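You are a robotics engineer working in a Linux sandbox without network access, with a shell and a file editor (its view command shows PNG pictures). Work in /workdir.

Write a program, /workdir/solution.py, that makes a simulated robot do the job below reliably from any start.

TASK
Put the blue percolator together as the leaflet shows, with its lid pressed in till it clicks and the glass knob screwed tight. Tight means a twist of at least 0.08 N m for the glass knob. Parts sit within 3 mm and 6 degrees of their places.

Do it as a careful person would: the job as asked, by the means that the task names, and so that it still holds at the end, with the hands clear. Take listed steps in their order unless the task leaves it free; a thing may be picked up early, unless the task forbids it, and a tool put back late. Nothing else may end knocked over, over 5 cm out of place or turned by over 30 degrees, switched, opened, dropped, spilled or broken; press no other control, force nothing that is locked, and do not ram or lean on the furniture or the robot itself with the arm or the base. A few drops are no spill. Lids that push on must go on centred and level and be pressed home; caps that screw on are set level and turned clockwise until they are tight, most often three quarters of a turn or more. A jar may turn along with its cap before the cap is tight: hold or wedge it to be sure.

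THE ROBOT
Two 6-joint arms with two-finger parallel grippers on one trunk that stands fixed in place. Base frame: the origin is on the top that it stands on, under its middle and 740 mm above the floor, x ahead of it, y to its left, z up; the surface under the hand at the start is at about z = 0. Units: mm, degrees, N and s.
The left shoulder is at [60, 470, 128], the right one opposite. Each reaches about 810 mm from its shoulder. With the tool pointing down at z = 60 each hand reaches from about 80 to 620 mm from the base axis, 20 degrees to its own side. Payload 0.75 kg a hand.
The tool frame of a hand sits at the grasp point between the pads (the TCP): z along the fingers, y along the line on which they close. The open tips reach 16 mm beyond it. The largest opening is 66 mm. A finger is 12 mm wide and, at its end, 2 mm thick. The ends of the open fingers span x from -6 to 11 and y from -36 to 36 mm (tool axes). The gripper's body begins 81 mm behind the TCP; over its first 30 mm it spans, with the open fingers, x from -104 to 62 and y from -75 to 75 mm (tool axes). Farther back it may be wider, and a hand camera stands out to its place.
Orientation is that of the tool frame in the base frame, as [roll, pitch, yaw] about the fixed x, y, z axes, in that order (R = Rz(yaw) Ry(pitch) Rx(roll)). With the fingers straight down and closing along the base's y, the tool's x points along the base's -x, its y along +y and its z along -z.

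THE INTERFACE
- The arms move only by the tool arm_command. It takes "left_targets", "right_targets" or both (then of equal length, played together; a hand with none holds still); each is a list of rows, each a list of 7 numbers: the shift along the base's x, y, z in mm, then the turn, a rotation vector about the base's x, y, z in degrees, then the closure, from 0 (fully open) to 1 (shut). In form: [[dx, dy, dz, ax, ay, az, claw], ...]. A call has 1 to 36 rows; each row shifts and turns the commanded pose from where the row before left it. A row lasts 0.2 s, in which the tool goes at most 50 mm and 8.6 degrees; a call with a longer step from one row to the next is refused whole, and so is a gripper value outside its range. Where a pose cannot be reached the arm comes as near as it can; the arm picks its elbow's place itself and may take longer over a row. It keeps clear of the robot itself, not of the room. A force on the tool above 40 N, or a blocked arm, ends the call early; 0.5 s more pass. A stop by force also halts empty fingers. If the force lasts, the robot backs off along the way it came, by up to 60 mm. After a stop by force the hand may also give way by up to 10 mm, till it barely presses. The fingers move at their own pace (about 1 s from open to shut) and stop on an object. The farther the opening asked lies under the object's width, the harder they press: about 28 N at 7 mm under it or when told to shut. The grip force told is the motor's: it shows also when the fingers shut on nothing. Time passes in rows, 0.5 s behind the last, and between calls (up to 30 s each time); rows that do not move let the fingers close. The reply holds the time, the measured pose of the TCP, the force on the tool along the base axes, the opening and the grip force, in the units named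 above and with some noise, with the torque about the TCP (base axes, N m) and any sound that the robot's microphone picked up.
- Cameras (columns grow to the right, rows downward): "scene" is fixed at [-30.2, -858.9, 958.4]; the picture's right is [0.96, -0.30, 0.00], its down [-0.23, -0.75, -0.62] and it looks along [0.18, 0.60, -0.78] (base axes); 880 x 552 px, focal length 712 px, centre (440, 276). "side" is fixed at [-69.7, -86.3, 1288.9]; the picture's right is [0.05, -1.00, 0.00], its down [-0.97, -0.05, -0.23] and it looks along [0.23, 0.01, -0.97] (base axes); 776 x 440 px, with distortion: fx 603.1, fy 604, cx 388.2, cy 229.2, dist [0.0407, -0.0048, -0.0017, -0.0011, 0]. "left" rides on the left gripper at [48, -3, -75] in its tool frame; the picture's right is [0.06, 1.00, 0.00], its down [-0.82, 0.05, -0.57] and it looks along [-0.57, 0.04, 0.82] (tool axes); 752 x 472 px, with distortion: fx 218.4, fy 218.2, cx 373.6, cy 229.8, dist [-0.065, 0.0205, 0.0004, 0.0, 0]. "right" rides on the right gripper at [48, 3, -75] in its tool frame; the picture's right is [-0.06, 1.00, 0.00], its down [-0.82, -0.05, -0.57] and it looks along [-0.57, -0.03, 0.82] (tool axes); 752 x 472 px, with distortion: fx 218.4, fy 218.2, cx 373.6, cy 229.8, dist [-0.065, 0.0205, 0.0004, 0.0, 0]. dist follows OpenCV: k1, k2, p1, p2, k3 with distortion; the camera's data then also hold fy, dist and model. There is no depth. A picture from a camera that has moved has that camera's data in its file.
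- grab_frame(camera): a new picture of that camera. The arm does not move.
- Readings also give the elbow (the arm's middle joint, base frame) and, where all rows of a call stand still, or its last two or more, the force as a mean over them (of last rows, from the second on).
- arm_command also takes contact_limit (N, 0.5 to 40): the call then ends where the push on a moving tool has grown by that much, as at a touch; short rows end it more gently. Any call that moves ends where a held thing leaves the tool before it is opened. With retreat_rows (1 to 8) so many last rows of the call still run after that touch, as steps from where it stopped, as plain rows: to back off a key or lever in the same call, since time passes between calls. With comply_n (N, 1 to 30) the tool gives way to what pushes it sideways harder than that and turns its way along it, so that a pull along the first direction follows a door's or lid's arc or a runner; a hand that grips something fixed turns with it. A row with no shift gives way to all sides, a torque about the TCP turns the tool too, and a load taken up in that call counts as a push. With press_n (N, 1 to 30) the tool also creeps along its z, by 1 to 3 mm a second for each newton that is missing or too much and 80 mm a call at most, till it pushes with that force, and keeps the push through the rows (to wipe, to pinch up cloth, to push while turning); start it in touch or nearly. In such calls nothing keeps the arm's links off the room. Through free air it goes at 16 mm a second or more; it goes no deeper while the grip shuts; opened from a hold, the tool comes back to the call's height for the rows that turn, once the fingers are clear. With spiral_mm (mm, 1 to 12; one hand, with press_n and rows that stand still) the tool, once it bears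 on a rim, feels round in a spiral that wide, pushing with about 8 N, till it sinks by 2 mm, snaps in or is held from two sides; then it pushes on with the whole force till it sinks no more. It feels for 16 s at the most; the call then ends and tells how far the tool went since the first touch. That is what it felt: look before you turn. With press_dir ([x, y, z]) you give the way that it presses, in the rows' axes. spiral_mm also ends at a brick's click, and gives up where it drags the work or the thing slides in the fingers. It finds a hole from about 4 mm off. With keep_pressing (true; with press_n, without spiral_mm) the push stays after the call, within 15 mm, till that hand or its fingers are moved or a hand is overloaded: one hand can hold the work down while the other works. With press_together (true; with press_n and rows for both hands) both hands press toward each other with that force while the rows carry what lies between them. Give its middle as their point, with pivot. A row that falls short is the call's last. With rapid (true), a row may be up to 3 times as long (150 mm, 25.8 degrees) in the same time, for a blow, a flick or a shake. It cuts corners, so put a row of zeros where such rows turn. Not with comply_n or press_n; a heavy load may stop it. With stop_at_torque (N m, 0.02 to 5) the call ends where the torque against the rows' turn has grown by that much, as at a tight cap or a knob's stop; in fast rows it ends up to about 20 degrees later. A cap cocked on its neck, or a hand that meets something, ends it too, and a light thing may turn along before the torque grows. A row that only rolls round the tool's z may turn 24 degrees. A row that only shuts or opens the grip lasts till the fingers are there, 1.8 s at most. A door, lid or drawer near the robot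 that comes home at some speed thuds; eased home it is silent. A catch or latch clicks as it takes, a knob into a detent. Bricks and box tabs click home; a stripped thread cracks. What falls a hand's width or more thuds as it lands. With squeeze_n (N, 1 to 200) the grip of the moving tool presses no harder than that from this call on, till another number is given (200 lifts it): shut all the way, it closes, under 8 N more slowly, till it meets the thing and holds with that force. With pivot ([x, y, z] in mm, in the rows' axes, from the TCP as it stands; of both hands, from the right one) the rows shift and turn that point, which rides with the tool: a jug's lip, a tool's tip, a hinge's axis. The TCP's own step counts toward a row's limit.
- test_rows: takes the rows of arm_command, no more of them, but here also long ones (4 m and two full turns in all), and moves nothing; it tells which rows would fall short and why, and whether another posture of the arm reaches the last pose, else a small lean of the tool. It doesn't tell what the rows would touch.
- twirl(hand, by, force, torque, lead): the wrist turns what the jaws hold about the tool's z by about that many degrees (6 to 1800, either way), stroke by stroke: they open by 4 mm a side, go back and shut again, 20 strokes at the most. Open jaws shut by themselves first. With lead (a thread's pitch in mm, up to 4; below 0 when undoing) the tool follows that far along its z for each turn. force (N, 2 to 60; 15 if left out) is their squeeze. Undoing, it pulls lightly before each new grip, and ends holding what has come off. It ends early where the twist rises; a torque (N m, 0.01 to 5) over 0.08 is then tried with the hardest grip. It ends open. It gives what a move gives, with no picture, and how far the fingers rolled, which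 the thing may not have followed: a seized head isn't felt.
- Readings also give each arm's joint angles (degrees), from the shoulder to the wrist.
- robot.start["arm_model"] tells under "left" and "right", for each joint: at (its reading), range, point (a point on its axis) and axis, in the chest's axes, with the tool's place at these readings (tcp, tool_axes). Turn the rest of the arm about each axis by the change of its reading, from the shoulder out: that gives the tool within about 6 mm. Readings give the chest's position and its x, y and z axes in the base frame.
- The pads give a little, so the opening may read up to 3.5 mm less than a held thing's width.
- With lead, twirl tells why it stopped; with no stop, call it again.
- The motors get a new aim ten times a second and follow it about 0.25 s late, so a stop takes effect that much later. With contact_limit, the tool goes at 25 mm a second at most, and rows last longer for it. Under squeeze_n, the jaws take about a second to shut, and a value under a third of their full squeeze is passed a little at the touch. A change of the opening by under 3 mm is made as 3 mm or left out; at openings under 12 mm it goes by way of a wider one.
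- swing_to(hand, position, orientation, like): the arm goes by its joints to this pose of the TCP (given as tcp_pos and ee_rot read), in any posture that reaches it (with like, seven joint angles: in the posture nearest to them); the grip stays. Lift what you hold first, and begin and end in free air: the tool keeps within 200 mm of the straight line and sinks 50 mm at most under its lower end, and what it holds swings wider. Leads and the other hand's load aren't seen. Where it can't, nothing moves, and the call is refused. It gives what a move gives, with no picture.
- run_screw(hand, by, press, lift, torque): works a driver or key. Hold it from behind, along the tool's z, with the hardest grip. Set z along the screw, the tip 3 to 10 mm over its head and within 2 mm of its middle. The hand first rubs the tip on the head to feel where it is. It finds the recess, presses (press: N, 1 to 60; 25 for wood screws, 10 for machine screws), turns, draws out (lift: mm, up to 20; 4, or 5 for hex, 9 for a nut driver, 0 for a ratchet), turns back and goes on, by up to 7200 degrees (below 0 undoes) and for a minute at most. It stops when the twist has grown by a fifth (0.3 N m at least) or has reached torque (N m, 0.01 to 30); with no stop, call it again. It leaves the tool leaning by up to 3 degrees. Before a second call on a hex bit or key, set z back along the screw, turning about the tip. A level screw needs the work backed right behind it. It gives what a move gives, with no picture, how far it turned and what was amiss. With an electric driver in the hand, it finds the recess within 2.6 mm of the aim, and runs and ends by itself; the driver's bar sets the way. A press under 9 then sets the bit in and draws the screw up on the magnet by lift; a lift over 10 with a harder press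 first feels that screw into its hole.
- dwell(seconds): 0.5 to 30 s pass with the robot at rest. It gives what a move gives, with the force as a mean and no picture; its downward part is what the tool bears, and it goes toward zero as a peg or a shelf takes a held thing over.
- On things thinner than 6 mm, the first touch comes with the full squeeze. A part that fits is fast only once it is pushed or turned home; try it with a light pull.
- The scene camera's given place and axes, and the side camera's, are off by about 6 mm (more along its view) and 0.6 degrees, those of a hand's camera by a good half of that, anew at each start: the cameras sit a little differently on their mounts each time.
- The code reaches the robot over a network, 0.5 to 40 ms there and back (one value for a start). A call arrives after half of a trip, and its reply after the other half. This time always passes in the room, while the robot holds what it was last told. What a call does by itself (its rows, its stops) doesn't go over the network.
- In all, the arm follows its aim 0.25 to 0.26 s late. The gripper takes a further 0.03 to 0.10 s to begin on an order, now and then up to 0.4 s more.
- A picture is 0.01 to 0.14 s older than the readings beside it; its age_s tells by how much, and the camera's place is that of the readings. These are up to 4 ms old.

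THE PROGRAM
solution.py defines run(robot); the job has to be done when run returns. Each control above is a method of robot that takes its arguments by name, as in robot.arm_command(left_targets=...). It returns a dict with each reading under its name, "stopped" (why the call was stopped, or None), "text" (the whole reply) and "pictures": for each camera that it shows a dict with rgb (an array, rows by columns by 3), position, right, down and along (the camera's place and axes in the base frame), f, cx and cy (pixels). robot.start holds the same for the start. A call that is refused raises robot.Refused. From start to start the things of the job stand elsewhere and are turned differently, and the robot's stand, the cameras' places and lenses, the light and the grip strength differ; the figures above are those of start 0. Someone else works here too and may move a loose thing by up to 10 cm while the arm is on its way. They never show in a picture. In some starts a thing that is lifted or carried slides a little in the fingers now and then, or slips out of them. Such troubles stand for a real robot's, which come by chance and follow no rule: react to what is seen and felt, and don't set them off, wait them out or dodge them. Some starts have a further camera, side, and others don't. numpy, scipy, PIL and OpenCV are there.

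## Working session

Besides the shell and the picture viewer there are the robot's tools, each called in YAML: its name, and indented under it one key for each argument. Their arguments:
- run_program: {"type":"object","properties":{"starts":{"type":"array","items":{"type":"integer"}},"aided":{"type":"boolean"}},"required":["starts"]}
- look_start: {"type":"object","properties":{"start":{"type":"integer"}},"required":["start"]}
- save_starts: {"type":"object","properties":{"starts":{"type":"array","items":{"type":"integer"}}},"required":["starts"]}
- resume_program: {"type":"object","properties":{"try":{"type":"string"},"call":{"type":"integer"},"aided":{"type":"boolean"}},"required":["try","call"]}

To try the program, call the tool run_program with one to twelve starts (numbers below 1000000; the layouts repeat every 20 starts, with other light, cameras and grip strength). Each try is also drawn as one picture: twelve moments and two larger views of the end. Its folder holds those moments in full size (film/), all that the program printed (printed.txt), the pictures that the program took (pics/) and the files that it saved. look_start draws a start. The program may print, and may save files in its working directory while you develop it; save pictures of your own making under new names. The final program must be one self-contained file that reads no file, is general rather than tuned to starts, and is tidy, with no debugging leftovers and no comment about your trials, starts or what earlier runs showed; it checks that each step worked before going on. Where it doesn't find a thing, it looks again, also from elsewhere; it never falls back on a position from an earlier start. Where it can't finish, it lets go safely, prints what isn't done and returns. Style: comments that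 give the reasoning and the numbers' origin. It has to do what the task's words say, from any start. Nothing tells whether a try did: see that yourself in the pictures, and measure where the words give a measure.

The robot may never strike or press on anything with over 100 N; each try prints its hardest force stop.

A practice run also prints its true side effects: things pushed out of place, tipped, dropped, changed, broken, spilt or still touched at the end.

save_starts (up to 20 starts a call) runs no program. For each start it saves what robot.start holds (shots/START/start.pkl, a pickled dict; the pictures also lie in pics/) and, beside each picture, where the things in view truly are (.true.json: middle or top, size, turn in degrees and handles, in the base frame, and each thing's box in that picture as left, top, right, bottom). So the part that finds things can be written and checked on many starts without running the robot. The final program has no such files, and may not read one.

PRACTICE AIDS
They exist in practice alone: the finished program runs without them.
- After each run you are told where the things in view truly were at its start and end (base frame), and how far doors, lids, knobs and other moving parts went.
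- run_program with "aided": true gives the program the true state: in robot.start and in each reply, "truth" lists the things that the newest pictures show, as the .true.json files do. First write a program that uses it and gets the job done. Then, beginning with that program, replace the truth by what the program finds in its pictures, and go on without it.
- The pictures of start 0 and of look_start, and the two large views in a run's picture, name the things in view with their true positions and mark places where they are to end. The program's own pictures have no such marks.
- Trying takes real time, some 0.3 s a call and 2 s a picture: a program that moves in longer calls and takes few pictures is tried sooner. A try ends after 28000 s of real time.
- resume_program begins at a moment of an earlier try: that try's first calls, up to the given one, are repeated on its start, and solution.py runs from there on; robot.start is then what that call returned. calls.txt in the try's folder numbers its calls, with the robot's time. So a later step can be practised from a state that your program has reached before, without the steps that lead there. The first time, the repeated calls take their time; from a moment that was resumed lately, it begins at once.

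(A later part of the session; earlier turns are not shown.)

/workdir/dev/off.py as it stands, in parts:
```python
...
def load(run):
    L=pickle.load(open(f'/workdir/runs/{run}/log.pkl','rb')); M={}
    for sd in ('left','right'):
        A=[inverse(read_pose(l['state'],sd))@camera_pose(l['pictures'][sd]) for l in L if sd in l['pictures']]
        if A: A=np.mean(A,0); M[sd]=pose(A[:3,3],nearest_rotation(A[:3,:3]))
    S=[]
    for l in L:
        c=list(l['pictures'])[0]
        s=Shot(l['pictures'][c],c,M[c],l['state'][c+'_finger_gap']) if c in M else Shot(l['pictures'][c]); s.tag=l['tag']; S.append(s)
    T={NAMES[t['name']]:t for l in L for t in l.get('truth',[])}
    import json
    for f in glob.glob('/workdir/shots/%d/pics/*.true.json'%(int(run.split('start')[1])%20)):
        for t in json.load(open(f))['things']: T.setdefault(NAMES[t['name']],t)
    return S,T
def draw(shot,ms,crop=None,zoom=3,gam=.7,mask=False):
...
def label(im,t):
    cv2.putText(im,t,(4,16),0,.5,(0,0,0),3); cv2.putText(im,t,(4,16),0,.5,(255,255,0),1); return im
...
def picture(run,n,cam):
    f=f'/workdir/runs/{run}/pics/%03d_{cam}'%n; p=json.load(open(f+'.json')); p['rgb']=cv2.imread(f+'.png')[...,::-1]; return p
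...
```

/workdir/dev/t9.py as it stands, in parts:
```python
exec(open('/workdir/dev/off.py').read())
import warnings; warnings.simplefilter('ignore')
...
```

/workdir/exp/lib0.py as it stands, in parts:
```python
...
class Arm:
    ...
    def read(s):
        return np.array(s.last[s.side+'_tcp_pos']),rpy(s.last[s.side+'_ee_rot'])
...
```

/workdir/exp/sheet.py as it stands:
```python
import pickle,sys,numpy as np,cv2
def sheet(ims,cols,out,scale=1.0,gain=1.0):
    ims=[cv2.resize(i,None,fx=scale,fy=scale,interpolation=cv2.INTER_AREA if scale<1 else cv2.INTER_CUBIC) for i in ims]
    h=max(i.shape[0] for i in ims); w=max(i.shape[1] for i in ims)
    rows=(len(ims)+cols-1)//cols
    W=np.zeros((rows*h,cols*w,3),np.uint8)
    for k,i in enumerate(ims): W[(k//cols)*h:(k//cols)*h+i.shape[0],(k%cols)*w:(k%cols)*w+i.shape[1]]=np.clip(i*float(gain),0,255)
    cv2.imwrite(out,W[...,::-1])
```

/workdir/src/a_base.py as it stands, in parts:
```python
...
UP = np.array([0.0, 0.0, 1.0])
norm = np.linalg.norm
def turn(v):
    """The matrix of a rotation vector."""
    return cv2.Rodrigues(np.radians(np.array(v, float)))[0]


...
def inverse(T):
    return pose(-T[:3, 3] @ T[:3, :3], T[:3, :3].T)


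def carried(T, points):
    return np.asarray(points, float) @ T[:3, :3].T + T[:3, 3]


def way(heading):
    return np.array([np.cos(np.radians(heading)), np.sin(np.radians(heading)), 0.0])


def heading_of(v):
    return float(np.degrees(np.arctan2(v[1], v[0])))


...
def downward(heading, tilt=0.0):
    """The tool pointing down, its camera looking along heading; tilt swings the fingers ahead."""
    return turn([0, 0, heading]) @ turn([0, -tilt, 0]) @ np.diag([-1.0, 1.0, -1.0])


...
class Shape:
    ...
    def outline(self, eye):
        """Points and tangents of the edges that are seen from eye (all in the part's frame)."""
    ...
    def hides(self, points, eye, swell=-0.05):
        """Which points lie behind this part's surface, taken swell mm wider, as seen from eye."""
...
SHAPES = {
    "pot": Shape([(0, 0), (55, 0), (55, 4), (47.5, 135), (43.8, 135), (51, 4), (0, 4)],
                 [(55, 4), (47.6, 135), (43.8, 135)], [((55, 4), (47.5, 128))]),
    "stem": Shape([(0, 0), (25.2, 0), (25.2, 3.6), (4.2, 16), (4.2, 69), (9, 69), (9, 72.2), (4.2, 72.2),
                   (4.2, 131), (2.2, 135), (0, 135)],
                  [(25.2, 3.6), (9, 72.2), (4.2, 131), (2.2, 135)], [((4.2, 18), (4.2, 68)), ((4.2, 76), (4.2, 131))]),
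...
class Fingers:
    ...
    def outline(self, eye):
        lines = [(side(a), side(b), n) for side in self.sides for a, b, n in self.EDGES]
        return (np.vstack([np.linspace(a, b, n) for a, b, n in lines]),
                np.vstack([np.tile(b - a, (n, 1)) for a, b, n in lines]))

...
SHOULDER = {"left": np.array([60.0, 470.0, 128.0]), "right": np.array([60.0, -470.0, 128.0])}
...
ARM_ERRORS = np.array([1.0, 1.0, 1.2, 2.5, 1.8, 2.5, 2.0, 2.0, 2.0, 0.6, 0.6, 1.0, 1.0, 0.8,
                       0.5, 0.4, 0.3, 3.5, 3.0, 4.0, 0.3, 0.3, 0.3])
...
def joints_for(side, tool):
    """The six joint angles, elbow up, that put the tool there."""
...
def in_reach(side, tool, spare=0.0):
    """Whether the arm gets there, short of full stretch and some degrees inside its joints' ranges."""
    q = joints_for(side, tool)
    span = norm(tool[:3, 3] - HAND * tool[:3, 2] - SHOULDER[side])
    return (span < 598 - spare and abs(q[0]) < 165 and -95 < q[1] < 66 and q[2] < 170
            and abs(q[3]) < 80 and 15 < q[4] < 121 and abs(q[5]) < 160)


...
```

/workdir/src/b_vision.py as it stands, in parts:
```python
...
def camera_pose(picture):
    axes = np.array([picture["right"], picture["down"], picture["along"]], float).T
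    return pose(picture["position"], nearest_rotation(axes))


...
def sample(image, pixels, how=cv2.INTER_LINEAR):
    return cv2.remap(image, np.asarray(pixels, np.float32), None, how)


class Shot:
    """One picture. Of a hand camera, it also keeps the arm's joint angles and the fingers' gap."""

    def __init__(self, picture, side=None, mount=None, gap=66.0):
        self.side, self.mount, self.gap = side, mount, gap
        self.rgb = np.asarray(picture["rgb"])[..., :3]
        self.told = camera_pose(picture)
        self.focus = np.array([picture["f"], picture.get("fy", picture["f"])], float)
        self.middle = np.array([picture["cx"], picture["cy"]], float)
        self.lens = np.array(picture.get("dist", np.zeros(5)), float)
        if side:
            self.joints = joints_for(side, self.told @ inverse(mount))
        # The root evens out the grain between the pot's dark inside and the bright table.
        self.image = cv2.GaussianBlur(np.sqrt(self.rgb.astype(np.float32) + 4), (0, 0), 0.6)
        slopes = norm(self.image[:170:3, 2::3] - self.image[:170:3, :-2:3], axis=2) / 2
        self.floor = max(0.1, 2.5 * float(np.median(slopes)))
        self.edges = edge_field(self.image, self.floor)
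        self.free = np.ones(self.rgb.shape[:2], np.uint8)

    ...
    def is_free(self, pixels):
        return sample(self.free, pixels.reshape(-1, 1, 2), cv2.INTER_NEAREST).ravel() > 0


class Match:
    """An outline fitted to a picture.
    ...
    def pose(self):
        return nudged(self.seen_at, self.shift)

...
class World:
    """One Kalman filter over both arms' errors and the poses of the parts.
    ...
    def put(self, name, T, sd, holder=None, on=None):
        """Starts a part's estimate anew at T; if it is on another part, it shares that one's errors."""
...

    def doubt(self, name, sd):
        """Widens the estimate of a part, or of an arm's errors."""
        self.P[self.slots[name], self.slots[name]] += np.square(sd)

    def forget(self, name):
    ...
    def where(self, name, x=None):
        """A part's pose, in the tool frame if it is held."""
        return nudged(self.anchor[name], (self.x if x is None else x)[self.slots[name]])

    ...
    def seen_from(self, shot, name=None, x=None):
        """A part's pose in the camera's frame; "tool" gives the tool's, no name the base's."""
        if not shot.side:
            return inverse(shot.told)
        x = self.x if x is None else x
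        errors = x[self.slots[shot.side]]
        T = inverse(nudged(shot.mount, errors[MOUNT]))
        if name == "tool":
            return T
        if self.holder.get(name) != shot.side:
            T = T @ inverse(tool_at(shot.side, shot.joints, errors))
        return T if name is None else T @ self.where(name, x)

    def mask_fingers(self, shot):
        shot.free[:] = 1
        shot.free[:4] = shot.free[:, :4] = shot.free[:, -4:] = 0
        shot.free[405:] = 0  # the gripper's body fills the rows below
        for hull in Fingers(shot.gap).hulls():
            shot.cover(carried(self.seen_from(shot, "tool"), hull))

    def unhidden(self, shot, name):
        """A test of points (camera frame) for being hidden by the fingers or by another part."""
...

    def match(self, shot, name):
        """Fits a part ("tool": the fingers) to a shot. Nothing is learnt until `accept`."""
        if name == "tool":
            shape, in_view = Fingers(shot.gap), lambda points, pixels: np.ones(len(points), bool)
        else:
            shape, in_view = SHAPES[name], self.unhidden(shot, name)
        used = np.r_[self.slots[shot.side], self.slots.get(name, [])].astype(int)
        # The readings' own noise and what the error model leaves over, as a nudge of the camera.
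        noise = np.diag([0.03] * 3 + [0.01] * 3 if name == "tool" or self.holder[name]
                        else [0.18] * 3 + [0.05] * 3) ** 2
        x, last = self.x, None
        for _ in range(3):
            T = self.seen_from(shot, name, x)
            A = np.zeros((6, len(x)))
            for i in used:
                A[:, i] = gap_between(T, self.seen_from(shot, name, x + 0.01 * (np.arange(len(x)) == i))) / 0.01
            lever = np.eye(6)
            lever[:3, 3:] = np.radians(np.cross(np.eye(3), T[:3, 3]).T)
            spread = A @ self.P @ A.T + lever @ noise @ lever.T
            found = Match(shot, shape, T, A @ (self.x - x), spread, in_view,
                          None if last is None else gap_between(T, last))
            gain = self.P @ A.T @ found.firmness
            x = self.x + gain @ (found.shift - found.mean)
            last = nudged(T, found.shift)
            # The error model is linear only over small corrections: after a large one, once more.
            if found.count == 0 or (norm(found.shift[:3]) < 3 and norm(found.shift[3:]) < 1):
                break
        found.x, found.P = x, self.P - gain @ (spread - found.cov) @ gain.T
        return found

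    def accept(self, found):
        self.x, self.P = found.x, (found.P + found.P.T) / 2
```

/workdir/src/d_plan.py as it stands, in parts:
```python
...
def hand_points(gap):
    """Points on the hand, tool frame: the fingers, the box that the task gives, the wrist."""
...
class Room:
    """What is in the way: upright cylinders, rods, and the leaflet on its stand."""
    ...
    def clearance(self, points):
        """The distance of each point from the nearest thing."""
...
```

View /workdir/tmp/a.png

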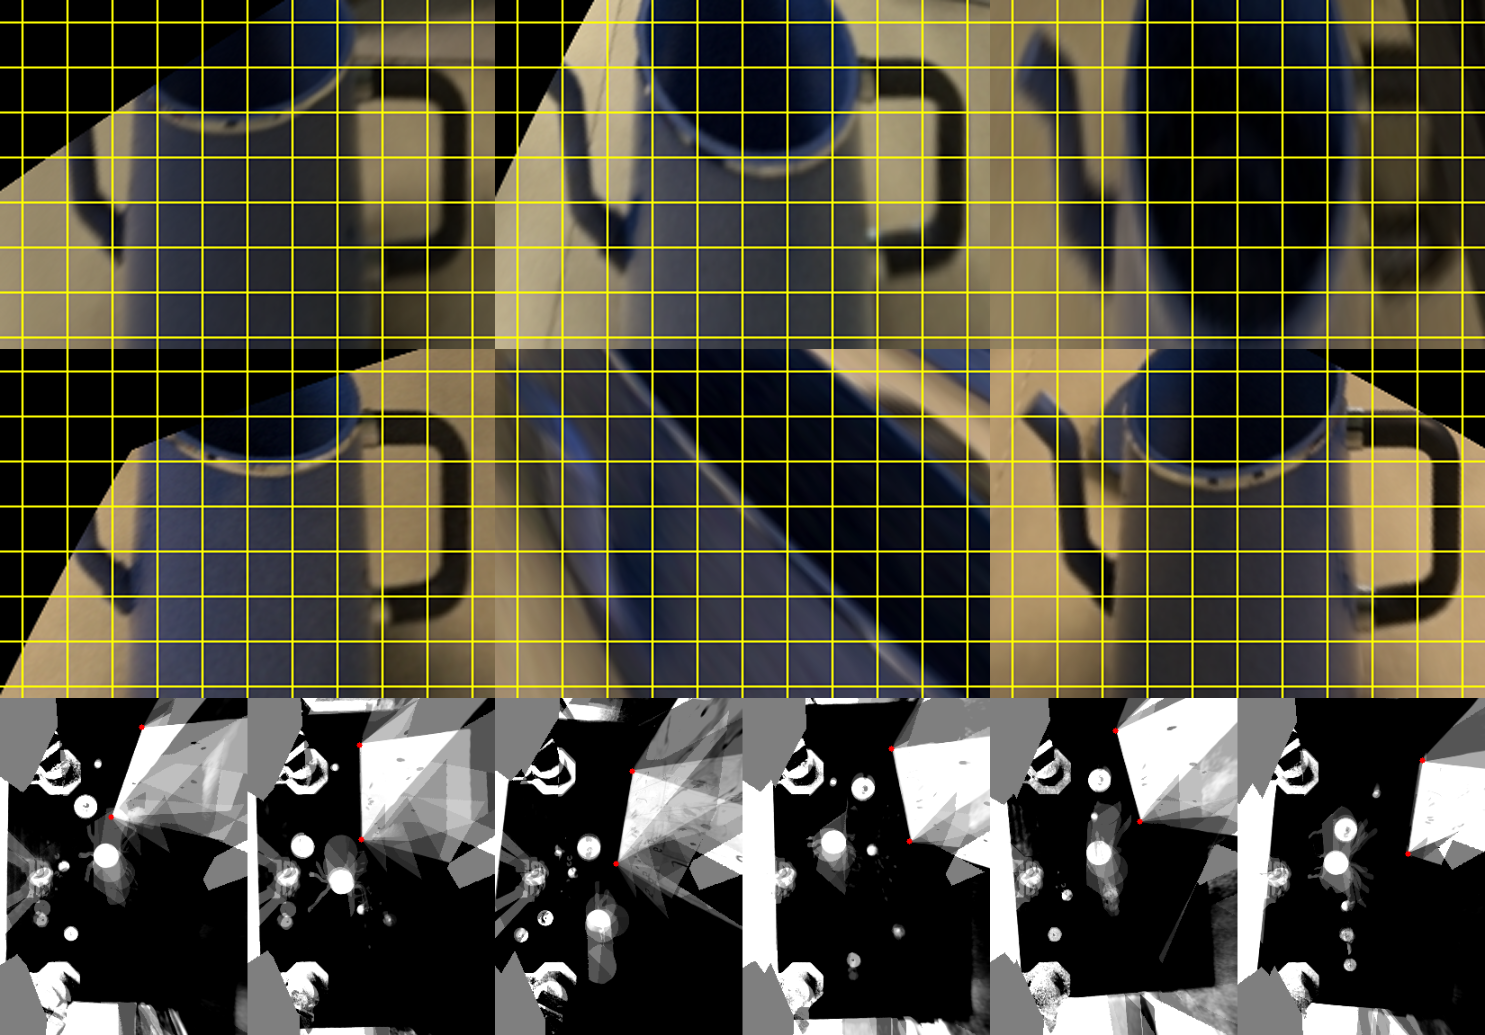

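```bash
cd /workdir && python3 - <<'E'
s=open('src/b_vision.py').read()
s=s.replace('''    def doubt(self, name, sd):
        """Widens the estimate of a part, or of an arm's errors."""
        self.P[self.slots[name], self.slots[name]] += np.square(sd)
''','''    def doubt(self, names, sd):
        """Widens the estimate of parts that may have moved together."""
        for a, b in itertools.product(names, repeat=2):
            self.P[self.slots[a], self.slots[b]] += np.square(sd)
''')
s=s.replace('''    def match(self, shot, name):
        """Fits a part ("tool": the fingers) to a shot. Nothing is learnt until `accept`."""
''','''    def match(self, shot, name, last=None):
        """Fits a part ("tool": the fingers) to a shot, from the pose `last` if one is known.

        Nothing is learnt until `accept`.
        """
''')
s=s.replace("        x, last = self.x, None\n","        x = self.x\n")
s=s.replace('''        if not shot.side:
            return inverse(shot.told)
''','')
s=s.replace('''    """One picture. Of a hand camera, it also keeps the arm's joint angles and the fingers' gap."""

    def __init__(self, picture, side=None, mount=None, gap=66.0):''','''    """A picture of a hand camera, with the arm's joint angles and the fingers' gap."""

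    def __init__(self, picture, side, mount, gap):''')
s=s.replace('''        self.told = camera_pose(picture)
''','')
s=s.replace('''        if side:
            self.joints = joints_for(side, self.told @ inverse(mount))
''','''        self.joints = joints_for(side, camera_pose(picture) @ inverse(mount))
''')
open('src/b_vision.py','w').write(s)
s=open('dev/off.py').read()
s=s.replace("if c in M else Shot(l['pictures'][c]); s.tag=l['tag']; S.append(s)","if c in M else None; S.append(s)")
open('dev/off.py','w').write(s)
E
cat > src/e_find.py <<'E'
# ---------------------------------------------------------------- finding the things

# Seen from above, each part is a disc that is less yellow than the wooden top. Its radius and
# height, and the range of the blue and the green tint that `tint` gives on it.
DISCS = {"pot": (44, 135, (0.7, 9), (-9, 9)), "lid": (44, 11, (0.4, 1.25), (-9, 9)),
         "knob": (12, 15, (0.06, 0.5), (0.03, 0.14)), "stem": (21, 6, (0.0, 0.5), (-9, 0.035)),
         "basket": (27, 44, (0.0, 0.5), (-9, 0.035)), "plate": (27, 8, (0.0, 0.5), (-9, 0.035))}
STANDING = np.array([1, 1, 0.05, 0.02, 0.02, 0.01])  # the doubt about a part that stands on the top


def plane(xs, ys, z):
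    return np.stack(np.broadcast_arrays(xs, ys[:, None], z), -1)


def read_off(shot, image, points):
    """The image at these points (camera frame, rows by columns), nan where they don't show."""
    pixels = shot.pixels(points)
    return np.where(sample(shot.free, pixels, cv2.INTER_NEAREST) > 0, sample(image, pixels), np.nan)


def mean_of(values, axis=None):
    """The mean of what isn't nan; 0 if all is."""
    return np.nansum(values, axis) / np.maximum(np.isfinite(values).sum(axis), 1)


def tint(world, shot):
    """Notes how much bluer than the wood each pixel is, and how much greener than a grey of that tint.

    Both are logarithms of ratios to red, which shading leaves as they are.
    """
    logs = np.log(cv2.GaussianBlur(shot.rgb.astype(np.float32), (0, 0), 1.0) + 6)
    blue, green = logs[..., 2] - logs[..., 0], logs[..., 1] - logs[..., 0]
    top = carried(world.seen_from(shot), plane(np.arange(-100, 500, 10.0), np.arange(-650, 480, 10.0), 0.0))
    # Things may cover half of the top in a picture, but all are bluer than the wood.
    blue, green = (t - np.nanpercentile(read_off(shot, t, top), 35) for t in (blue, green))
    shot.blue, shot.green = blue, green - 0.38 * blue


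def right_colour(shot, name, T):
    """Whether a part at T (camera frame) has its colour, as far as it shows."""
    radius, height, *ranges = DISCS[name]
    points = carried(T, [[k * radius * way(a) + height * UP for a in range(0, 360, 20)] for k in (0.55, 0.8)])
    values = [read_off(shot, image, points) for image in (shot.blue, shot.green)]
    return np.isfinite(values[0]).sum() < 6 or all(low < np.nanmedian(v) < high
                                                   for v, (low, high) in zip(values, ranges))


def blobs(world, shot, name):
    """The likeliest places of a part, going by the colour of its disc against the wood round it."""
    radius, height = DISCS[name][:2]
    T, cell = world.seen_from(shot), radius / 6
    eye = inverse(T)[:3, 3]
    if eye[2] < height + 30:
        return []
    # Out to 60 degrees from straight down; beyond that the discs are too flat to tell.
    span = np.arange(-1.7, 1.7, cell / (eye[2] - height)) * (eye[2] - height)
    grid = plane(eye[0] + span, eye[1] + span, height)
    enamel = name in ("pot", "lid")
    values = read_off(shot, shot.blue if enamel else np.minimum(shot.blue, 0.25), carried(T, grid))
    seen = np.isfinite(values).astype(np.float32)
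    values = np.nan_to_num(values).astype(np.float32)

    def mean(size):
        share = cv2.blur(seen, (size, size))
        return np.where(share > 0.6, cv2.blur(values, (size, size)) / np.maximum(share, 0.1), np.nan)
    patch = mean(3)
    ring = np.sort([np.roll(patch, np.round(10 * way(a)[:2]).astype(int), (0, 1))
                    for a in range(0, 360, 30)], axis=0)
    # The fifth bluest of 12 patches: the part's own body may cover a few, a larger thing covers more.
    around = np.take_along_axis(ring, np.maximum(np.isfinite(ring).sum(0) * 2 // 3 - 1, 0)[None], 0)[0]
    score = np.nan_to_num(mean(9) - around)
    peaks = (score == cv2.dilate(score, np.ones((11, 11)))) & (score > (0.3 if enamel else 0.04))
    peaks &= enamel | (around < 0.13)
    places = grid[peaks][np.argsort(-score[peaks])] * [1, 1, 0]
    places = places[Room(world, but=SHAPES).clearance(places + 3 * UP) > 0]
    return [p for p in places if right_colour(shot, name, T @ pose(p))][:6]


def rough_fit(world, shot, name, place):
    """A part's outline fitted near a place on the top, without regard to the filter."""
    T = world.seen_from(shot)
    axes = np.kron(np.eye(2), T[:3, :3])
    spread = axes @ np.diag([4.0, 4.0, 6.0, 2.5, 2.5, 0.01]) ** 2 @ axes.T
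    fit = Match(shot, SHAPES[name], T @ pose(place), np.zeros(6), spread, world.unhidden(shot, name))
    fit.place = (inverse(T) @ fit.pose)[:3, 3] * [1, 1, 0]
    fit.whole = fit.count / len(fit.shape.outline(inverse(fit.pose)[:3, 3])[0])
    return fit


def sightings(world, shot, name):
    """Fits of a part standing on the top, each with a `merit` that is above 0 for a likely one."""
    T, found = world.seen_from(shot), []
    eye = inverse(T)[:3, 3]
    for place in blobs(world, shot, name):
        fit = rough_fit(world, shot, name, place)
        # Clutter reaches a share of about 0.35, more for the knob's short outline.
        bar = 0.45 if name == "knob" else 0.38
        if fit.whole < 0.55 or fit.share < bar - 0.05 or not right_colour(shot, name, fit.pose):
            continue
        if any(world.holder[n] is None and norm(world.where(n)[:2, 3] - fit.place[:2]) < SHAPES[n].radius + 10
               for n in world.anchor if n != name):
            continue
        if name in ("basket", "plate"):  # their tops look alike, so the other one is tried on the same ray
            other = "plate" if name == "basket" else "basket"
            scale = (eye[2] - DISCS[other][1]) / (eye[2] - DISCS[name][1])
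            bar = max(bar, rough_fit(world, shot, other, (eye + scale * (fit.place - eye)) * [1, 1, 0]).share)
        fit.merit = (fit.share - bar) * fit.whole
        found.append(fit)
    return found


def identify(world, shots, name):
    """Finds a part that stands anywhere on the top, and enters it in the filter. False if it isn't seen."""
    fits = [fit for shot in shots for fit in sightings(world, shot, name)]
    # Views agree within about 50 mm before the arms' errors are learnt.
    support = [fit.merit + sum(f.merit for f in fits if f.shot is not fit.shot and norm(f.place - fit.place) < 50)
               for fit in fits]
    likely = [(total + fit.merit, fit) for total, fit in zip(support, fits) if total > 0.05 and fit.merit > 0]
    if not likely:
        return False
    best = max(likely, key=lambda entry: entry[0])[1]
    world.put(name, pose(best.place), STANDING * [30, 30, 1, 1, 1, 1])
    world.accept(world.match(best.shot, name, best.pose))
    for shot in shots:
        if shot is not best.shot:
            confirm(world, shot, name)
    return True


def confirm(world, shot, name):
    """Learns from a shot if it shows the part where the filter allows it to be; returns the match if so."""
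    found = world.match(shot, name)
    # A surprise over 30 is rarer than one in 10000 for six degrees of freedom.
    if found.count < 25 or found.share < (0.27 if name == "knob" else 0.36) or found.surprise > 30:
        return None
    if name in ("lid", "knob") and world.where(name)[2, 3] < 50 and not world.holder[name]:
        if not right_colour(shot, name, found.pose):
            return None
    world.accept(found)
    return found


def find_leaflet(world, shots):
    """The leaflet's pose: its foot is a 420 mm line with bare wood before it and beyond its ends."""
    xs, ys = np.arange(-100, 900, 8.0), np.arange(-1000, 1000, 8.0)
    grid = plane(xs, ys, 0.0)
    paper = mean_of(np.array([np.clip(read_off(s, s.blue, carried(world.seen_from(s), grid)) / 0.08 - 1, 0, 1)
                              for s in shots]), 0).astype(np.float32)
    best, offsets = (0.55, None), plane(*[np.arange(-280, 281, 8.0)] * 2, 0.0)
    for yaw in range(-135, -44, 3):
        along, behind = abs(offsets @ way(yaw)), offsets @ way(yaw + 90)
        inside = (along < 205) & (behind > 0) & (behind < 35)
        before, beyond = (along < 205) & (behind < 0) & (behind > -35), (abs(along - 245) < 25) & (abs(behind) < 15)
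        kernel = inside / inside.sum() - before / before.sum() - 0.6 * beyond / beyond.sum()
        score = cv2.filter2D(paper, -1, kernel) * (abs(xs - 420) < 240)
        row, column = np.unravel_index(score.argmax(), score.shape)
        if score[row, column] > best[0]:
            best = (score[row, column], pose(grid[row, column] + 96 * way(yaw + 90), turn([0, 0, yaw])))
    return best[1]


def find_handle(world, shots):
    """The heading of the pot's handle: it and the spout opposite are darker than the wood beside them."""
    # Points (r, z) on the middle lines of the handle and, with r below 0, of the spout.
    line = np.array([(70, 115), (82, 114), (92, 103), (92, 88), (92, 72), (92, 56), (84, 38), (70, 36),
                     (-68, 57), (-74, 72), (-76, 88), (-77, 104), (-84, 117), (-91, 127)], float)
    headings = np.arange(0, 360, 3)
    points = np.array([line[:, :1] * way(h) + line[:, 1:] * UP for h in headings])
    darkness = []
    for shot in shots:
        T = world.seen_from(shot, "pot")
        eye, flat = inverse(T)[:3, 3], points.reshape(-1, 3)
        covered = SHAPES["pot"].hides(flat, eye, 3) | SHAPES["pot"].hides(flat, 2 * flat - eye, 3)
        red = np.log(read_off(shot, shot.image[..., 0].copy(), carried(T, points)))
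        red[covered.reshape(red.shape)] = np.nan
        darkness.append(np.clip(np.minimum(np.roll(red, 4, 0), np.roll(red, -4, 0)) - red, 0, 0.3))
    return float(headings[np.nansum(darkness, axis=(0, 2)).argmax()])
E
cat > dev/t6.py <<'E'
exec(open('/workdir/dev/off.py').read())
for k in map(int,sys.argv[1:]):
    S,T=load('007_start%d'%k); W=World(); t0=time.time(); S=S[:8]
    for i,s in enumerate(S):
        m=W.match(s,'tool')
        if m.share>.6 and i%4==0: W.accept(m)
        W.mask_fingers(s); tint(W,s)
    ok={}
    for n in DISCS:
        ok[n]=identify(W,S,n)
        if n=='lid': W.leaflet=find_leaflet(W,S)
    h=find_handle(W,S); L=W.leaflet
    print(k,'%.1fs'%(time.time()-t0),' '.join('%s %s'%(n,'%.0f'%norm(W.where(n)[:2,3]-T[n]['centre'][:2]) if ok[n] else 'NONE') for n in DISCS),'handle',(h-T['pot']['yaw']+180)%360-180,'leaf',L is not None and (L[:2,3]-T['leaflet']['centre'][:2],round(heading_of(L[:3,0])-T['leaflet']['yaw'])))
E
python3 dev/t6.py 0 1 2 3 4 & python3 dev/t6.py 5 6 7 8 9; wait
```

```text
5 14.2s pot 2 lid 1 knob 1 stem 3 basket NONE plate 4 handle 2.0 leaf (array([  3.9 , -13.96]), -1)
6 15.8s pot 3 lid 2 knob 2 stem 2 basket 2 plate 2 handle -1.0 leaf (array([ -0.27, -11.85]), 0)
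7 17.7s pot 4 lid 3 knob 1 stem 4 basket 4 plate 5 handle 0.0 leaf (array([  6.82, -12.98]), 0)
8 19.9s pot 1 lid 2 knob 3 stem 3 basket 3 plate 3 handle -3.0 leaf (array([ 3.87, -9.98]), -1)
9 17.5s pot 2 lid 1 knob 2 stem 3 basket 1 plate 3 handle 3.0 leaf (array([  2., -13.]), -4)
0 15.3s pot 2 lid 2 knob 1 stem 1 basket 1 plate 1 handle -2.0 leaf (array([  2.3 , -11.33]), -1)
1 15.9s pot 8 lid 7 knob 9 stem 5 basket 7 plate 6 handle -2.0 leaf (array([-2., -9.]), 1)
2 16.4s pot 28 lid 43 knob 39 stem 18 basket 12 plate 23 handle 1.0 leaf (array([-38.,   5.]), 3)
3 20.0s pot 1 lid 7 knob 7 stem 6 basket 3 plate 4 handle -1.0 leaf (array([-2.18, -4.98]), -1)
4 17.9s pot 2 lid 4 knob 5 stem 5 basket NONE plate 8 handle -1.0 leaf (array([ 12.73, -30.85]), -4)all_src:377: RuntimeWarning: Mean of empty slice.
numpy/_core/_methods.py:144: RuntimeWarning: invalid value encountered in scalar divide
  ret = ret.dtype.type(ret / rcount)
all_src:377: RuntimeWarning: Mean of empty slice.
numpy/_core/_methods.py:144: RuntimeWarning: invalid value encountered in scalar divide
  ret = ret.dtype.type(ret / rcount)
```

```bash
cd /workdir && cat src/*.py | sed -n 375,378p; cat > dev/t7.py <<'E'
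exec(open('/workdir/dev/off.py').read())
k=int(sys.argv[1]); S,T=load('007_start%d'%k); W=World(); S=S[:8]
for i,s in enumerate(S):
    m=W.match(s,'tool'); s.i=i
    if m.share>.6 and i%4==0: W.accept(m)
    W.mask_fingers(s); tint(W,s)
om=W.match; oa=W.accept; out=[]
def acc(m):
    oa(m); n=[k for k in SHAPES if SHAPES[k] is m.shape][0]
    if k==2: print('  acc',n,m.shot.i,'%.2f/%d s%.0f'%(m.share,m.count,m.surprise),W.where(n)[:2,3]-T[n]['centre'][:2],np.sqrt(np.diag(W.P)[W.slots[n][:2]]))
W.accept=acc
orf=rough_fit
def rough_fit(w,s,n,p):
    f=orf(w,s,n,p)
    if n in('basket','plate') and now=='basket' and f.share>.3 and k!=2: print('   rough',n,s.i,'%.2f w%.2f'%(f.share,f.whole),f.place[:2]); out.append(label(draw(s,[f]),'%s %d %.2f'%(n,s.i,f.share)))
    return f
for n in DISCS:
    now=n; identify(W,S,n)
    if n=='lid': W.leaflet=find_leaflet(W,S)
print({n:T[n]['centre'][:2] for n in ('basket','plate')}); print(W.x[:23]/ARM_ERRORS,'\n',W.x[23:46]/ARM_ERRORS)
if out: sheet(out[:18],6,'tmp/a.png',scale=.65)
E
python3 dev/t7.py 2 2>/dev/null; python3 dev/t7.py 4 2>/dev/null;  python3 dev/t7.py 5 2>/dev/null
```

```text
            starts = []
            for _, shift in sorted(found, key=lambda f: -f[0]):
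                if len(starts) < 4 and all(np.sqrt(((slope @ (shift - s)) ** 2).sum(1).mean()) > 2.5 * blur
                                           for s in starts):
  acc pot 1 0.79/218 s1 [7.02 1.47] [11.92  6.09]
  acc pot 2 0.73/217 s4 [9.82 4.58] [7.36 4.15]
  acc pot 3 0.78/202 s2 [7.26 3.74] [7.08 4.06]
  acc pot 5 0.47/30 s12 [11.92  6.14] [6.58 3.8 ]
  acc lid 6 0.62/166 s7 [-42.69 -12.52] [4.79 5.77]
  acc lid 5 0.78/27 s16 [-43.6  -10.49] [3.36 2.42]
  acc knob 5 0.60/53 s2 [-39.15  -1.29] [3.49 2.46]
  acc stem 0 0.59/161 s3 [ 4.57 18.59] [2.41 3.5 ]
  acc stem 1 0.57/102 s3 [ 3.99 18.37] [2.3  3.49]
  acc stem 2 0.81/27 s1 [ 3.63 18.  ] [2.23 3.46]
  acc basket 1 0.69/222 s0 [10.13  7.28] [2.67 2.13]
  acc basket 2 0.52/222 s0 [10.22  7.23] [2.63 2.09]
  acc plate 3 0.58/139 s0 [15.16 18.24] [3.07 3.66]
  acc plate 0 0.61/138 s1 [14.92 17.58] [3.02 3.61]
  acc plate 1 0.54/139 s4 [14.32 17.71] [3.   3.61]
  acc plate 2 0.65/140 s0 [14.43 17.85] [2.99 3.6 ]
{'basket': [135.0, 313.0], 'plate': [335.0, 255.0]}
[ 2.27  0.77 -0.21  1.06 -0.    0.32  0.51  0.45  0.69 -0.33 -0.75  0.38  0.33  0.27 -0.06  0.11  0.69 -0.45 -0.29 -0.05 -0.63  0.48  0.37] 
 [ 1.69  0.14  0.04 -1.65  2.54 -1.32 -0.59 -0.5   1.13 -2.35 -0.55  0.07  0.25  0.38 -0.13  0.07 -1.64  0.75 -0.77 -1.1   0.44  0.16 -0.09]
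   rough basket 0 0.36 w0.69 [298.06 365.63]
   rough plate 0 0.38 w0.84 [301.1  368.39]
   rough basket 0 0.32 w0.84 [355.89 -58.75]
   rough basket 1 0.39 w1.00 [298.38 351.14]
   rough plate 1 0.45 w1.00 [304.9  358.14]
   rough basket 1 0.36 w1.00 [470.3  228.34]
   rough plate 1 0.51 w1.00 [500.5  221.73]
   rough basket 2 0.33 w0.18 [ 504.64 -304.34]
   rough basket 3 0.33 w1.00 [481.51 217.11]
   rough plate 3 0.53 w1.00 [505.49 222.84]
   rough basket 5 0.32 w1.00 [475.31 164.26]
   rough basket 5 0.94 w0.09 [ 238.74 -155.71]
   rough basket 5 0.50 w0.23 [ 235.19 -180.6 ]
   rough basket 6 0.32 w1.00 [473.66 181.42]
   rough basket 6 0.38 w0.39 [ 501.85 -314.23]
   rough basket 7 0.40 w1.00 [483.56 193.15]
   rough plate 7 0.60 w1.00 [509.51 232.81]
   rough basket 7 0.59 w1.00 [302.15 355.27]
   rough plate 7 0.51 w1.00 [307.83 412.88]
{'basket': [285.0, 358.0], 'plate': [491.0, 231.0]}
[ 2.06 -1.89  0.65 -0.56 -0.45  0.15  0.3  -0.35 -1.34  2.07 -1.88 -1.   -1.05  0.92  0.33  0.05 -1.21  0.25  0.45  0.54 -0.12  0.6  -1.29] 
 [-0.1   0.8   0.32  0.32 -0.73 -0.42 -0.24  0.28  0.48  1.02 -2.05 -0.32  1.36  0.43 -0.1   0.07  0.67 -0.82 -0.62  1.22  0.69  1.63  1.57]
   rough basket 0 0.30 w1.00 [450.2  194.51]
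   rough basket 1 0.38 w0.27 [472.03 832.15]
   rough basket 1 0.65 w0.83 [119.53 186.04]
   rough plate 1 0.42 w0.86 [109.94 176.12]
   rough basket 2 0.33 w0.22 [ 517.89 -250.54]
   rough basket 2 0.45 w1.00 [120.43 186.4 ]
   rough plate 2 0.61 w1.00 [119.44 185.31]
   rough basket 3 0.32 w0.44 [ 244.63 -179.19]
   rough basket 3 0.74 w0.31 [122.55 187.54]
   rough basket 5 0.33 w0.29 [ 242.35 -246.91]
   rough basket 5 0.31 w1.00 [446.96 118.02]
   rough basket 6 0.34 w1.00 [443.76 131.39]
   rough plate 6 0.48 w1.00 [472.8  173.37]
   rough basket 7 0.41 w1.00 [450.29 138.32]
   rough plate 7 0.56 w1.00 [474.45 174.35]
{'basket': [117.0, 188.0], 'plate': [470.0, 175.0]}
[-1.23  0.06 -0.07  1.45 -0.53  0.98 -0.13 -0.24  0.39 -0.83 -0.32  0.85  0.4  -0.17  1.07 -0.01  0.35  0.02  0.95  1.07  0.25  0.17 -0.61] 
 [-0.46  0.35 -0.05  0.26 -0.21 -1.12  0.12  0.22  0.6   0.11 -0.3   0.53 -0.17  0.29 -0.01 -0.01  0.17 -0.29  1.26  1.33  1.04 -0.9   0.15]
```

View /workdir/tmp/a.png

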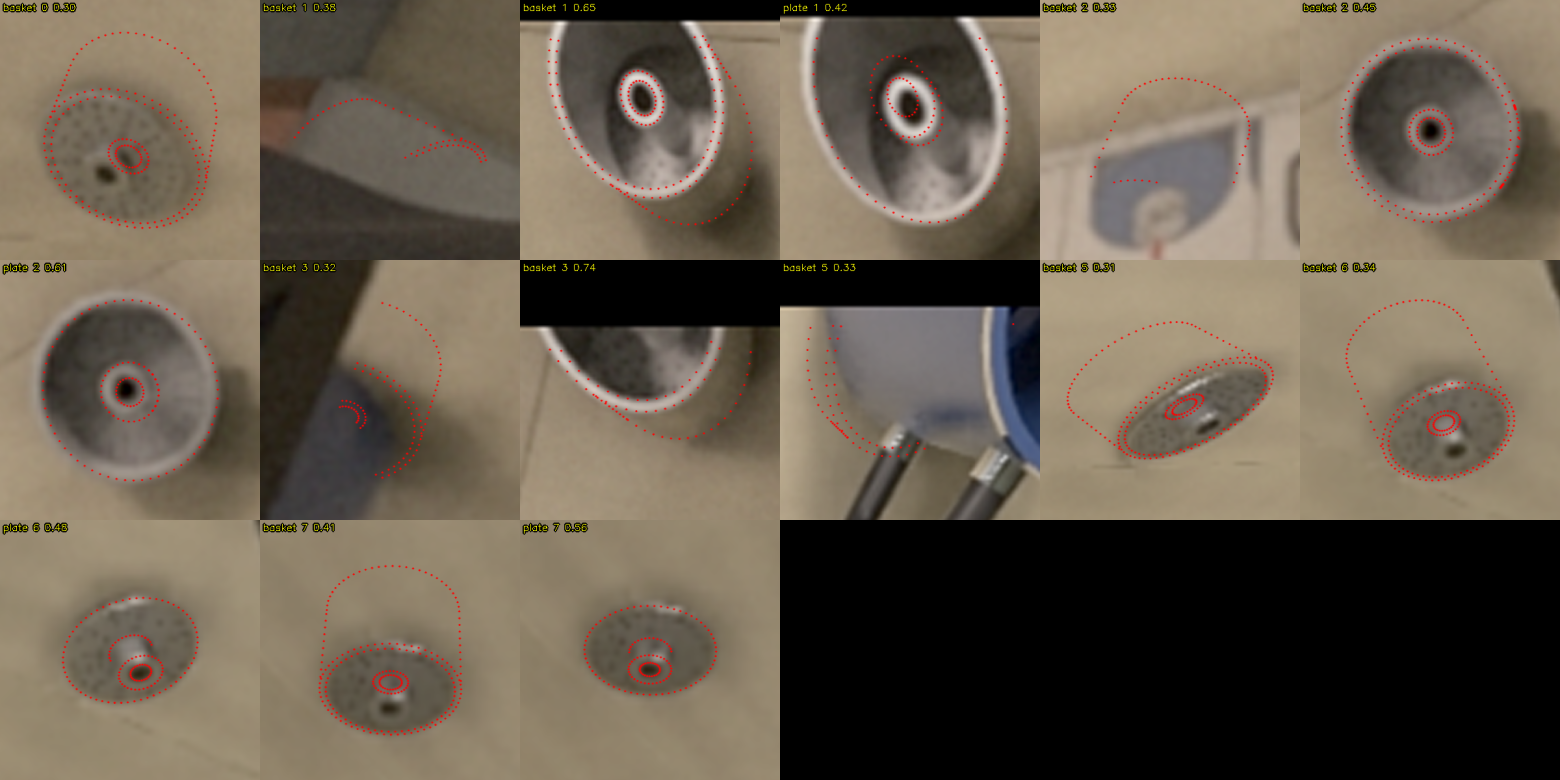

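```bash
cd /workdir && cat > dev/t8.py <<'E'
exec(open('/workdir/dev/off.py').read())
import warnings; warnings.simplefilter('ignore')
R={'basket':[],'plate':[]}
for k in map(int,sys.argv[1:]):
    S,T=load('007_start%d'%k); W=World(); S=S[:8]
    for i,s in enumerate(S):
        m=W.match(s,'tool')
        if m.share>.6 and i%4==0: W.accept(m)
        W.mask_fingers(s); tint(W,s)
    for s in S:
      for n in R:
        for p in blobs(W,s,n):
            f=rough_fit(W,s,n,p)
            if f.whole<.55 or f.share<.3: continue
            o=min(R,key=lambda o:norm(f.place[:2]-T[o]['centre'][:2]))
            if norm(f.place[:2]-T[o]['centre'][:2])>75: o='-'
            h=DISCS[n][1]; im=s.image.sum(2)
            v=read_off(s,im,carried(f.pose,[[r*way(a)+h*UP for a in range(0,360,15)] for r in (15,19,23,26,27.5,29,30.5)]))
            c=2*np.log(np.nanmedian(v[3:6].max(0)/np.median(v[:3],0)))
            print(n,'on',o,'%.2f'%f.share,'%.2f'%c,'%.2f'%(2*np.nanstd(np.log(v[:3]))))
E
(python3 dev/t8.py 0 1 2 3 4 > tmp/o1 & python3 dev/t8.py 5 6 7 8 9 > tmp/o2; wait); cat tmp/o1 tmp/o2 | python3 -c "
import sys,numpy as np,collections
D=collections.defaultdict(list)
for l in sys.stdin: a=l.split(); D[a[0],a[2]].append([float(x) for x in a[3:]])
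np.set_printoptions(precision=2,suppress=True,linewidth=250)
for k,v in sorted(D.items()): v=np.array(v); print(k,len(v),'rim',np.sort(v[:,1]),'\n    sd',np.sort(v[:,2]))
"
```

```text
('basket', '-') 7 rim [0.01 0.01 0.03 0.04 0.15 0.24 0.44] 
    sd [0.12 0.14 0.16 0.17 0.29 0.33 0.55]
('basket', 'basket') 25 rim [0.24 0.28 0.28 0.3  0.3  0.3  0.34 0.35 0.36 0.41 0.42 0.42 0.49 0.51 0.56 0.6  0.65 0.66 0.7  0.72 0.74 0.93 0.93 1.2  1.54] 
    sd [0.14 0.15 0.16 0.17 0.19 0.22 0.23 0.25 0.25 0.27 0.27 0.28 0.29 0.3  0.32 0.34 0.37 0.38 0.39 0.39 0.39 0.47 0.47 0.49 0.58]
('basket', 'plate') 23 rim [-0.06 -0.02 -0.01  0.08  0.13  0.15  0.15  0.15  0.16  0.18  0.19  0.19  0.21  0.21  0.22  0.22  0.22  0.24  0.25  0.26  0.26  0.27  0.48] 
    sd [0.03 0.04 0.04 0.05 0.05 0.06 0.06 0.07 0.07 0.07 0.08 0.08 0.09 0.09 0.1  0.1  0.11 0.12 0.12 0.13 0.14 0.14 0.18]
('plate', '-') 17 rim [-0.02  0.    0.    0.01  0.02  0.02  0.04  0.04  0.05  0.06  0.06  0.07  0.09  0.1   0.11  0.14  0.17] 
    sd [0.05 0.09 0.1  0.11 0.12 0.13 0.15 0.17 0.19 0.27 0.28 0.29 0.31 0.35 0.35 0.37 0.39]
('plate', 'basket') 23 rim [0.   0.02 0.03 0.04 0.05 0.05 0.06 0.06 0.06 0.11 0.11 0.12 0.14 0.21 0.23 0.26 0.28 0.35 0.4  0.45 0.45 0.51 0.53] 
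    sd [0.13 0.17 0.17 0.18 0.21 0.22 0.23 0.23 0.24 0.25 0.25 0.29 0.29 0.32 0.33 0.35 0.38 0.38 0.39 0.5  0.5  0.59 0.63]
('plate', 'plate') 29 rim [-0.01  0.01  0.01  0.06  0.06  0.07  0.07  0.08  0.08  0.08  0.08  0.09  0.09  0.09  0.09  0.1   0.11  0.11  0.11  0.12  0.13  0.13  0.14  0.14  0.15  0.15  0.17  0.27  0.27] 
    sd [0.03 0.04 0.04 0.05 0.05 0.05 0.05 0.07 0.07 0.07 0.07 0.08 0.08 0.09 0.09 0.1  0.1  0.11 0.11 0.12 0.12 0.12 0.12 0.13 0.13 0.13 0.13 0.14 0.16]
```

```bash
cd /workdir && cat > dev/cover.py <<'E'
exec(open('/workdir/dev/off.py').read())
S,T=load('007_start0'); W=World(); shot={'left':S[0],'right':S[4]}
for s in shot.values(): W.mask_fingers(s)
G=plane(np.arange(-160,620,20.),np.arange(-760,540,20.),0.); room=Room(W); P=G.reshape(-1,3)
reach=np.min([norm(P[:,:2]-s[:2],axis=1) for s in SHOULDER.values()],0)<610
valid=(room.clearance(P+3*UP)>30)&reach; P=P[valid]
wt=np.where((P[:,0]>-100)&(P[:,0]<500)&(P[:,1]>-680)&(P[:,1]<440),1,.3)
ring=np.array([[*(38*way(a)[:2]),z] for a in range(0,360,60) for z in (0,45)])
pts=hand_points(66); C=[]
for side in SHOULDER:
  s=shot[side]; sg=1 if side=='left' else -1
  for b in range(-120,61,15):
   for r in (230,300,370,420):
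    for off in (-40,0,40):
     for tilt in (-20,0,15):
      bb=b*sg; Tl=pose(SHOULDER[side]*[1,1,0]+r*way(bb)+UP*320,downward(bb+off,tilt))
      if not in_reach(side,Tl,8) or room.around([Tl],pts)[0]<70: continue
      cam=Tl@s.mount; eye=cam[:3,3]
      ok=s.is_free(s.pixels(carried(inverse(cam),(P[:,None]+ring).reshape(-1,3)))).reshape(len(P),-1).all(1)
      ray=(P+20*UP)[:,None]+np.linspace(.05,.9,14)[:,None]*(eye-P-20*UP)[:,None]
      ok&=room.clearance(ray).min(1)>25
      ang=np.degrees(np.arctan2(norm(P[:,:2]-eye[:2],axis=1),eye[2]))
      C.append(((side,bb,r,off,tilt),ok*np.clip((55-ang)/20,0,1)*.75))
print(len(C)); Q=np.array([c[1] for c in C])
def val(sel): return 1-np.prod([1-Q[i] for i in sel],0) if sel else np.zeros(len(P))
def best(sel): return int((((1-(1-val(sel))*(1-Q))**.6)@wt).argmax())
sel=[]
for k in range(10): sel.append(best(sel))
for rep in range(3):
    for k in range(10): sel[k]=best(sel[:k]+sel[k+1:])
print(sorted(C[i][0] for i in sel),(val(sel)@wt)/wt.sum())
ex=[]
for k in range(6): ex.append(best(sel+ex))
print(sorted(C[i][0] for i in ex),(val(sel+ex)@wt)/wt.sum())
ims=[]
for q in (sel,sel+ex):
    M=np.full(len(valid),.3); M[valid]=val(q); ims.append(np.repeat(cv2.resize((M.reshape(G.shape[:2]).T[::-1,::-1]*255).astype(np.uint8),None,fx=8,fy=8,interpolation=0)[...,None],3,2))
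sheet(ims,2,'tmp/a.png',scale=1)
E
python3 dev/cover.py
```

```text
554
[('left', -90, 230, 40, 0), ('left', -75, 420, -40, 0), ('left', -60, 230, -40, 0), ('left', -30, 230, -40, 0), ('left', -30, 370, 40, 0), ('right', -45, 230, -40, 0), ('right', -15, 230, -40, 0), ('right', 30, 230, 0, 0), ('right', 30, 230, 40, 0), ('right', 90, 230, 40, 0)] 0.8938914791239673
[('left', -75, 230, -40, 0), ('left', -15, 370, -40, 0), ('right', -60, 300, -40, 0), ('right', 15, 230, -40, 0), ('right', 45, 230, 40, 0), ('right', 45, 370, 40, 0)] 0.9638746888480002
```

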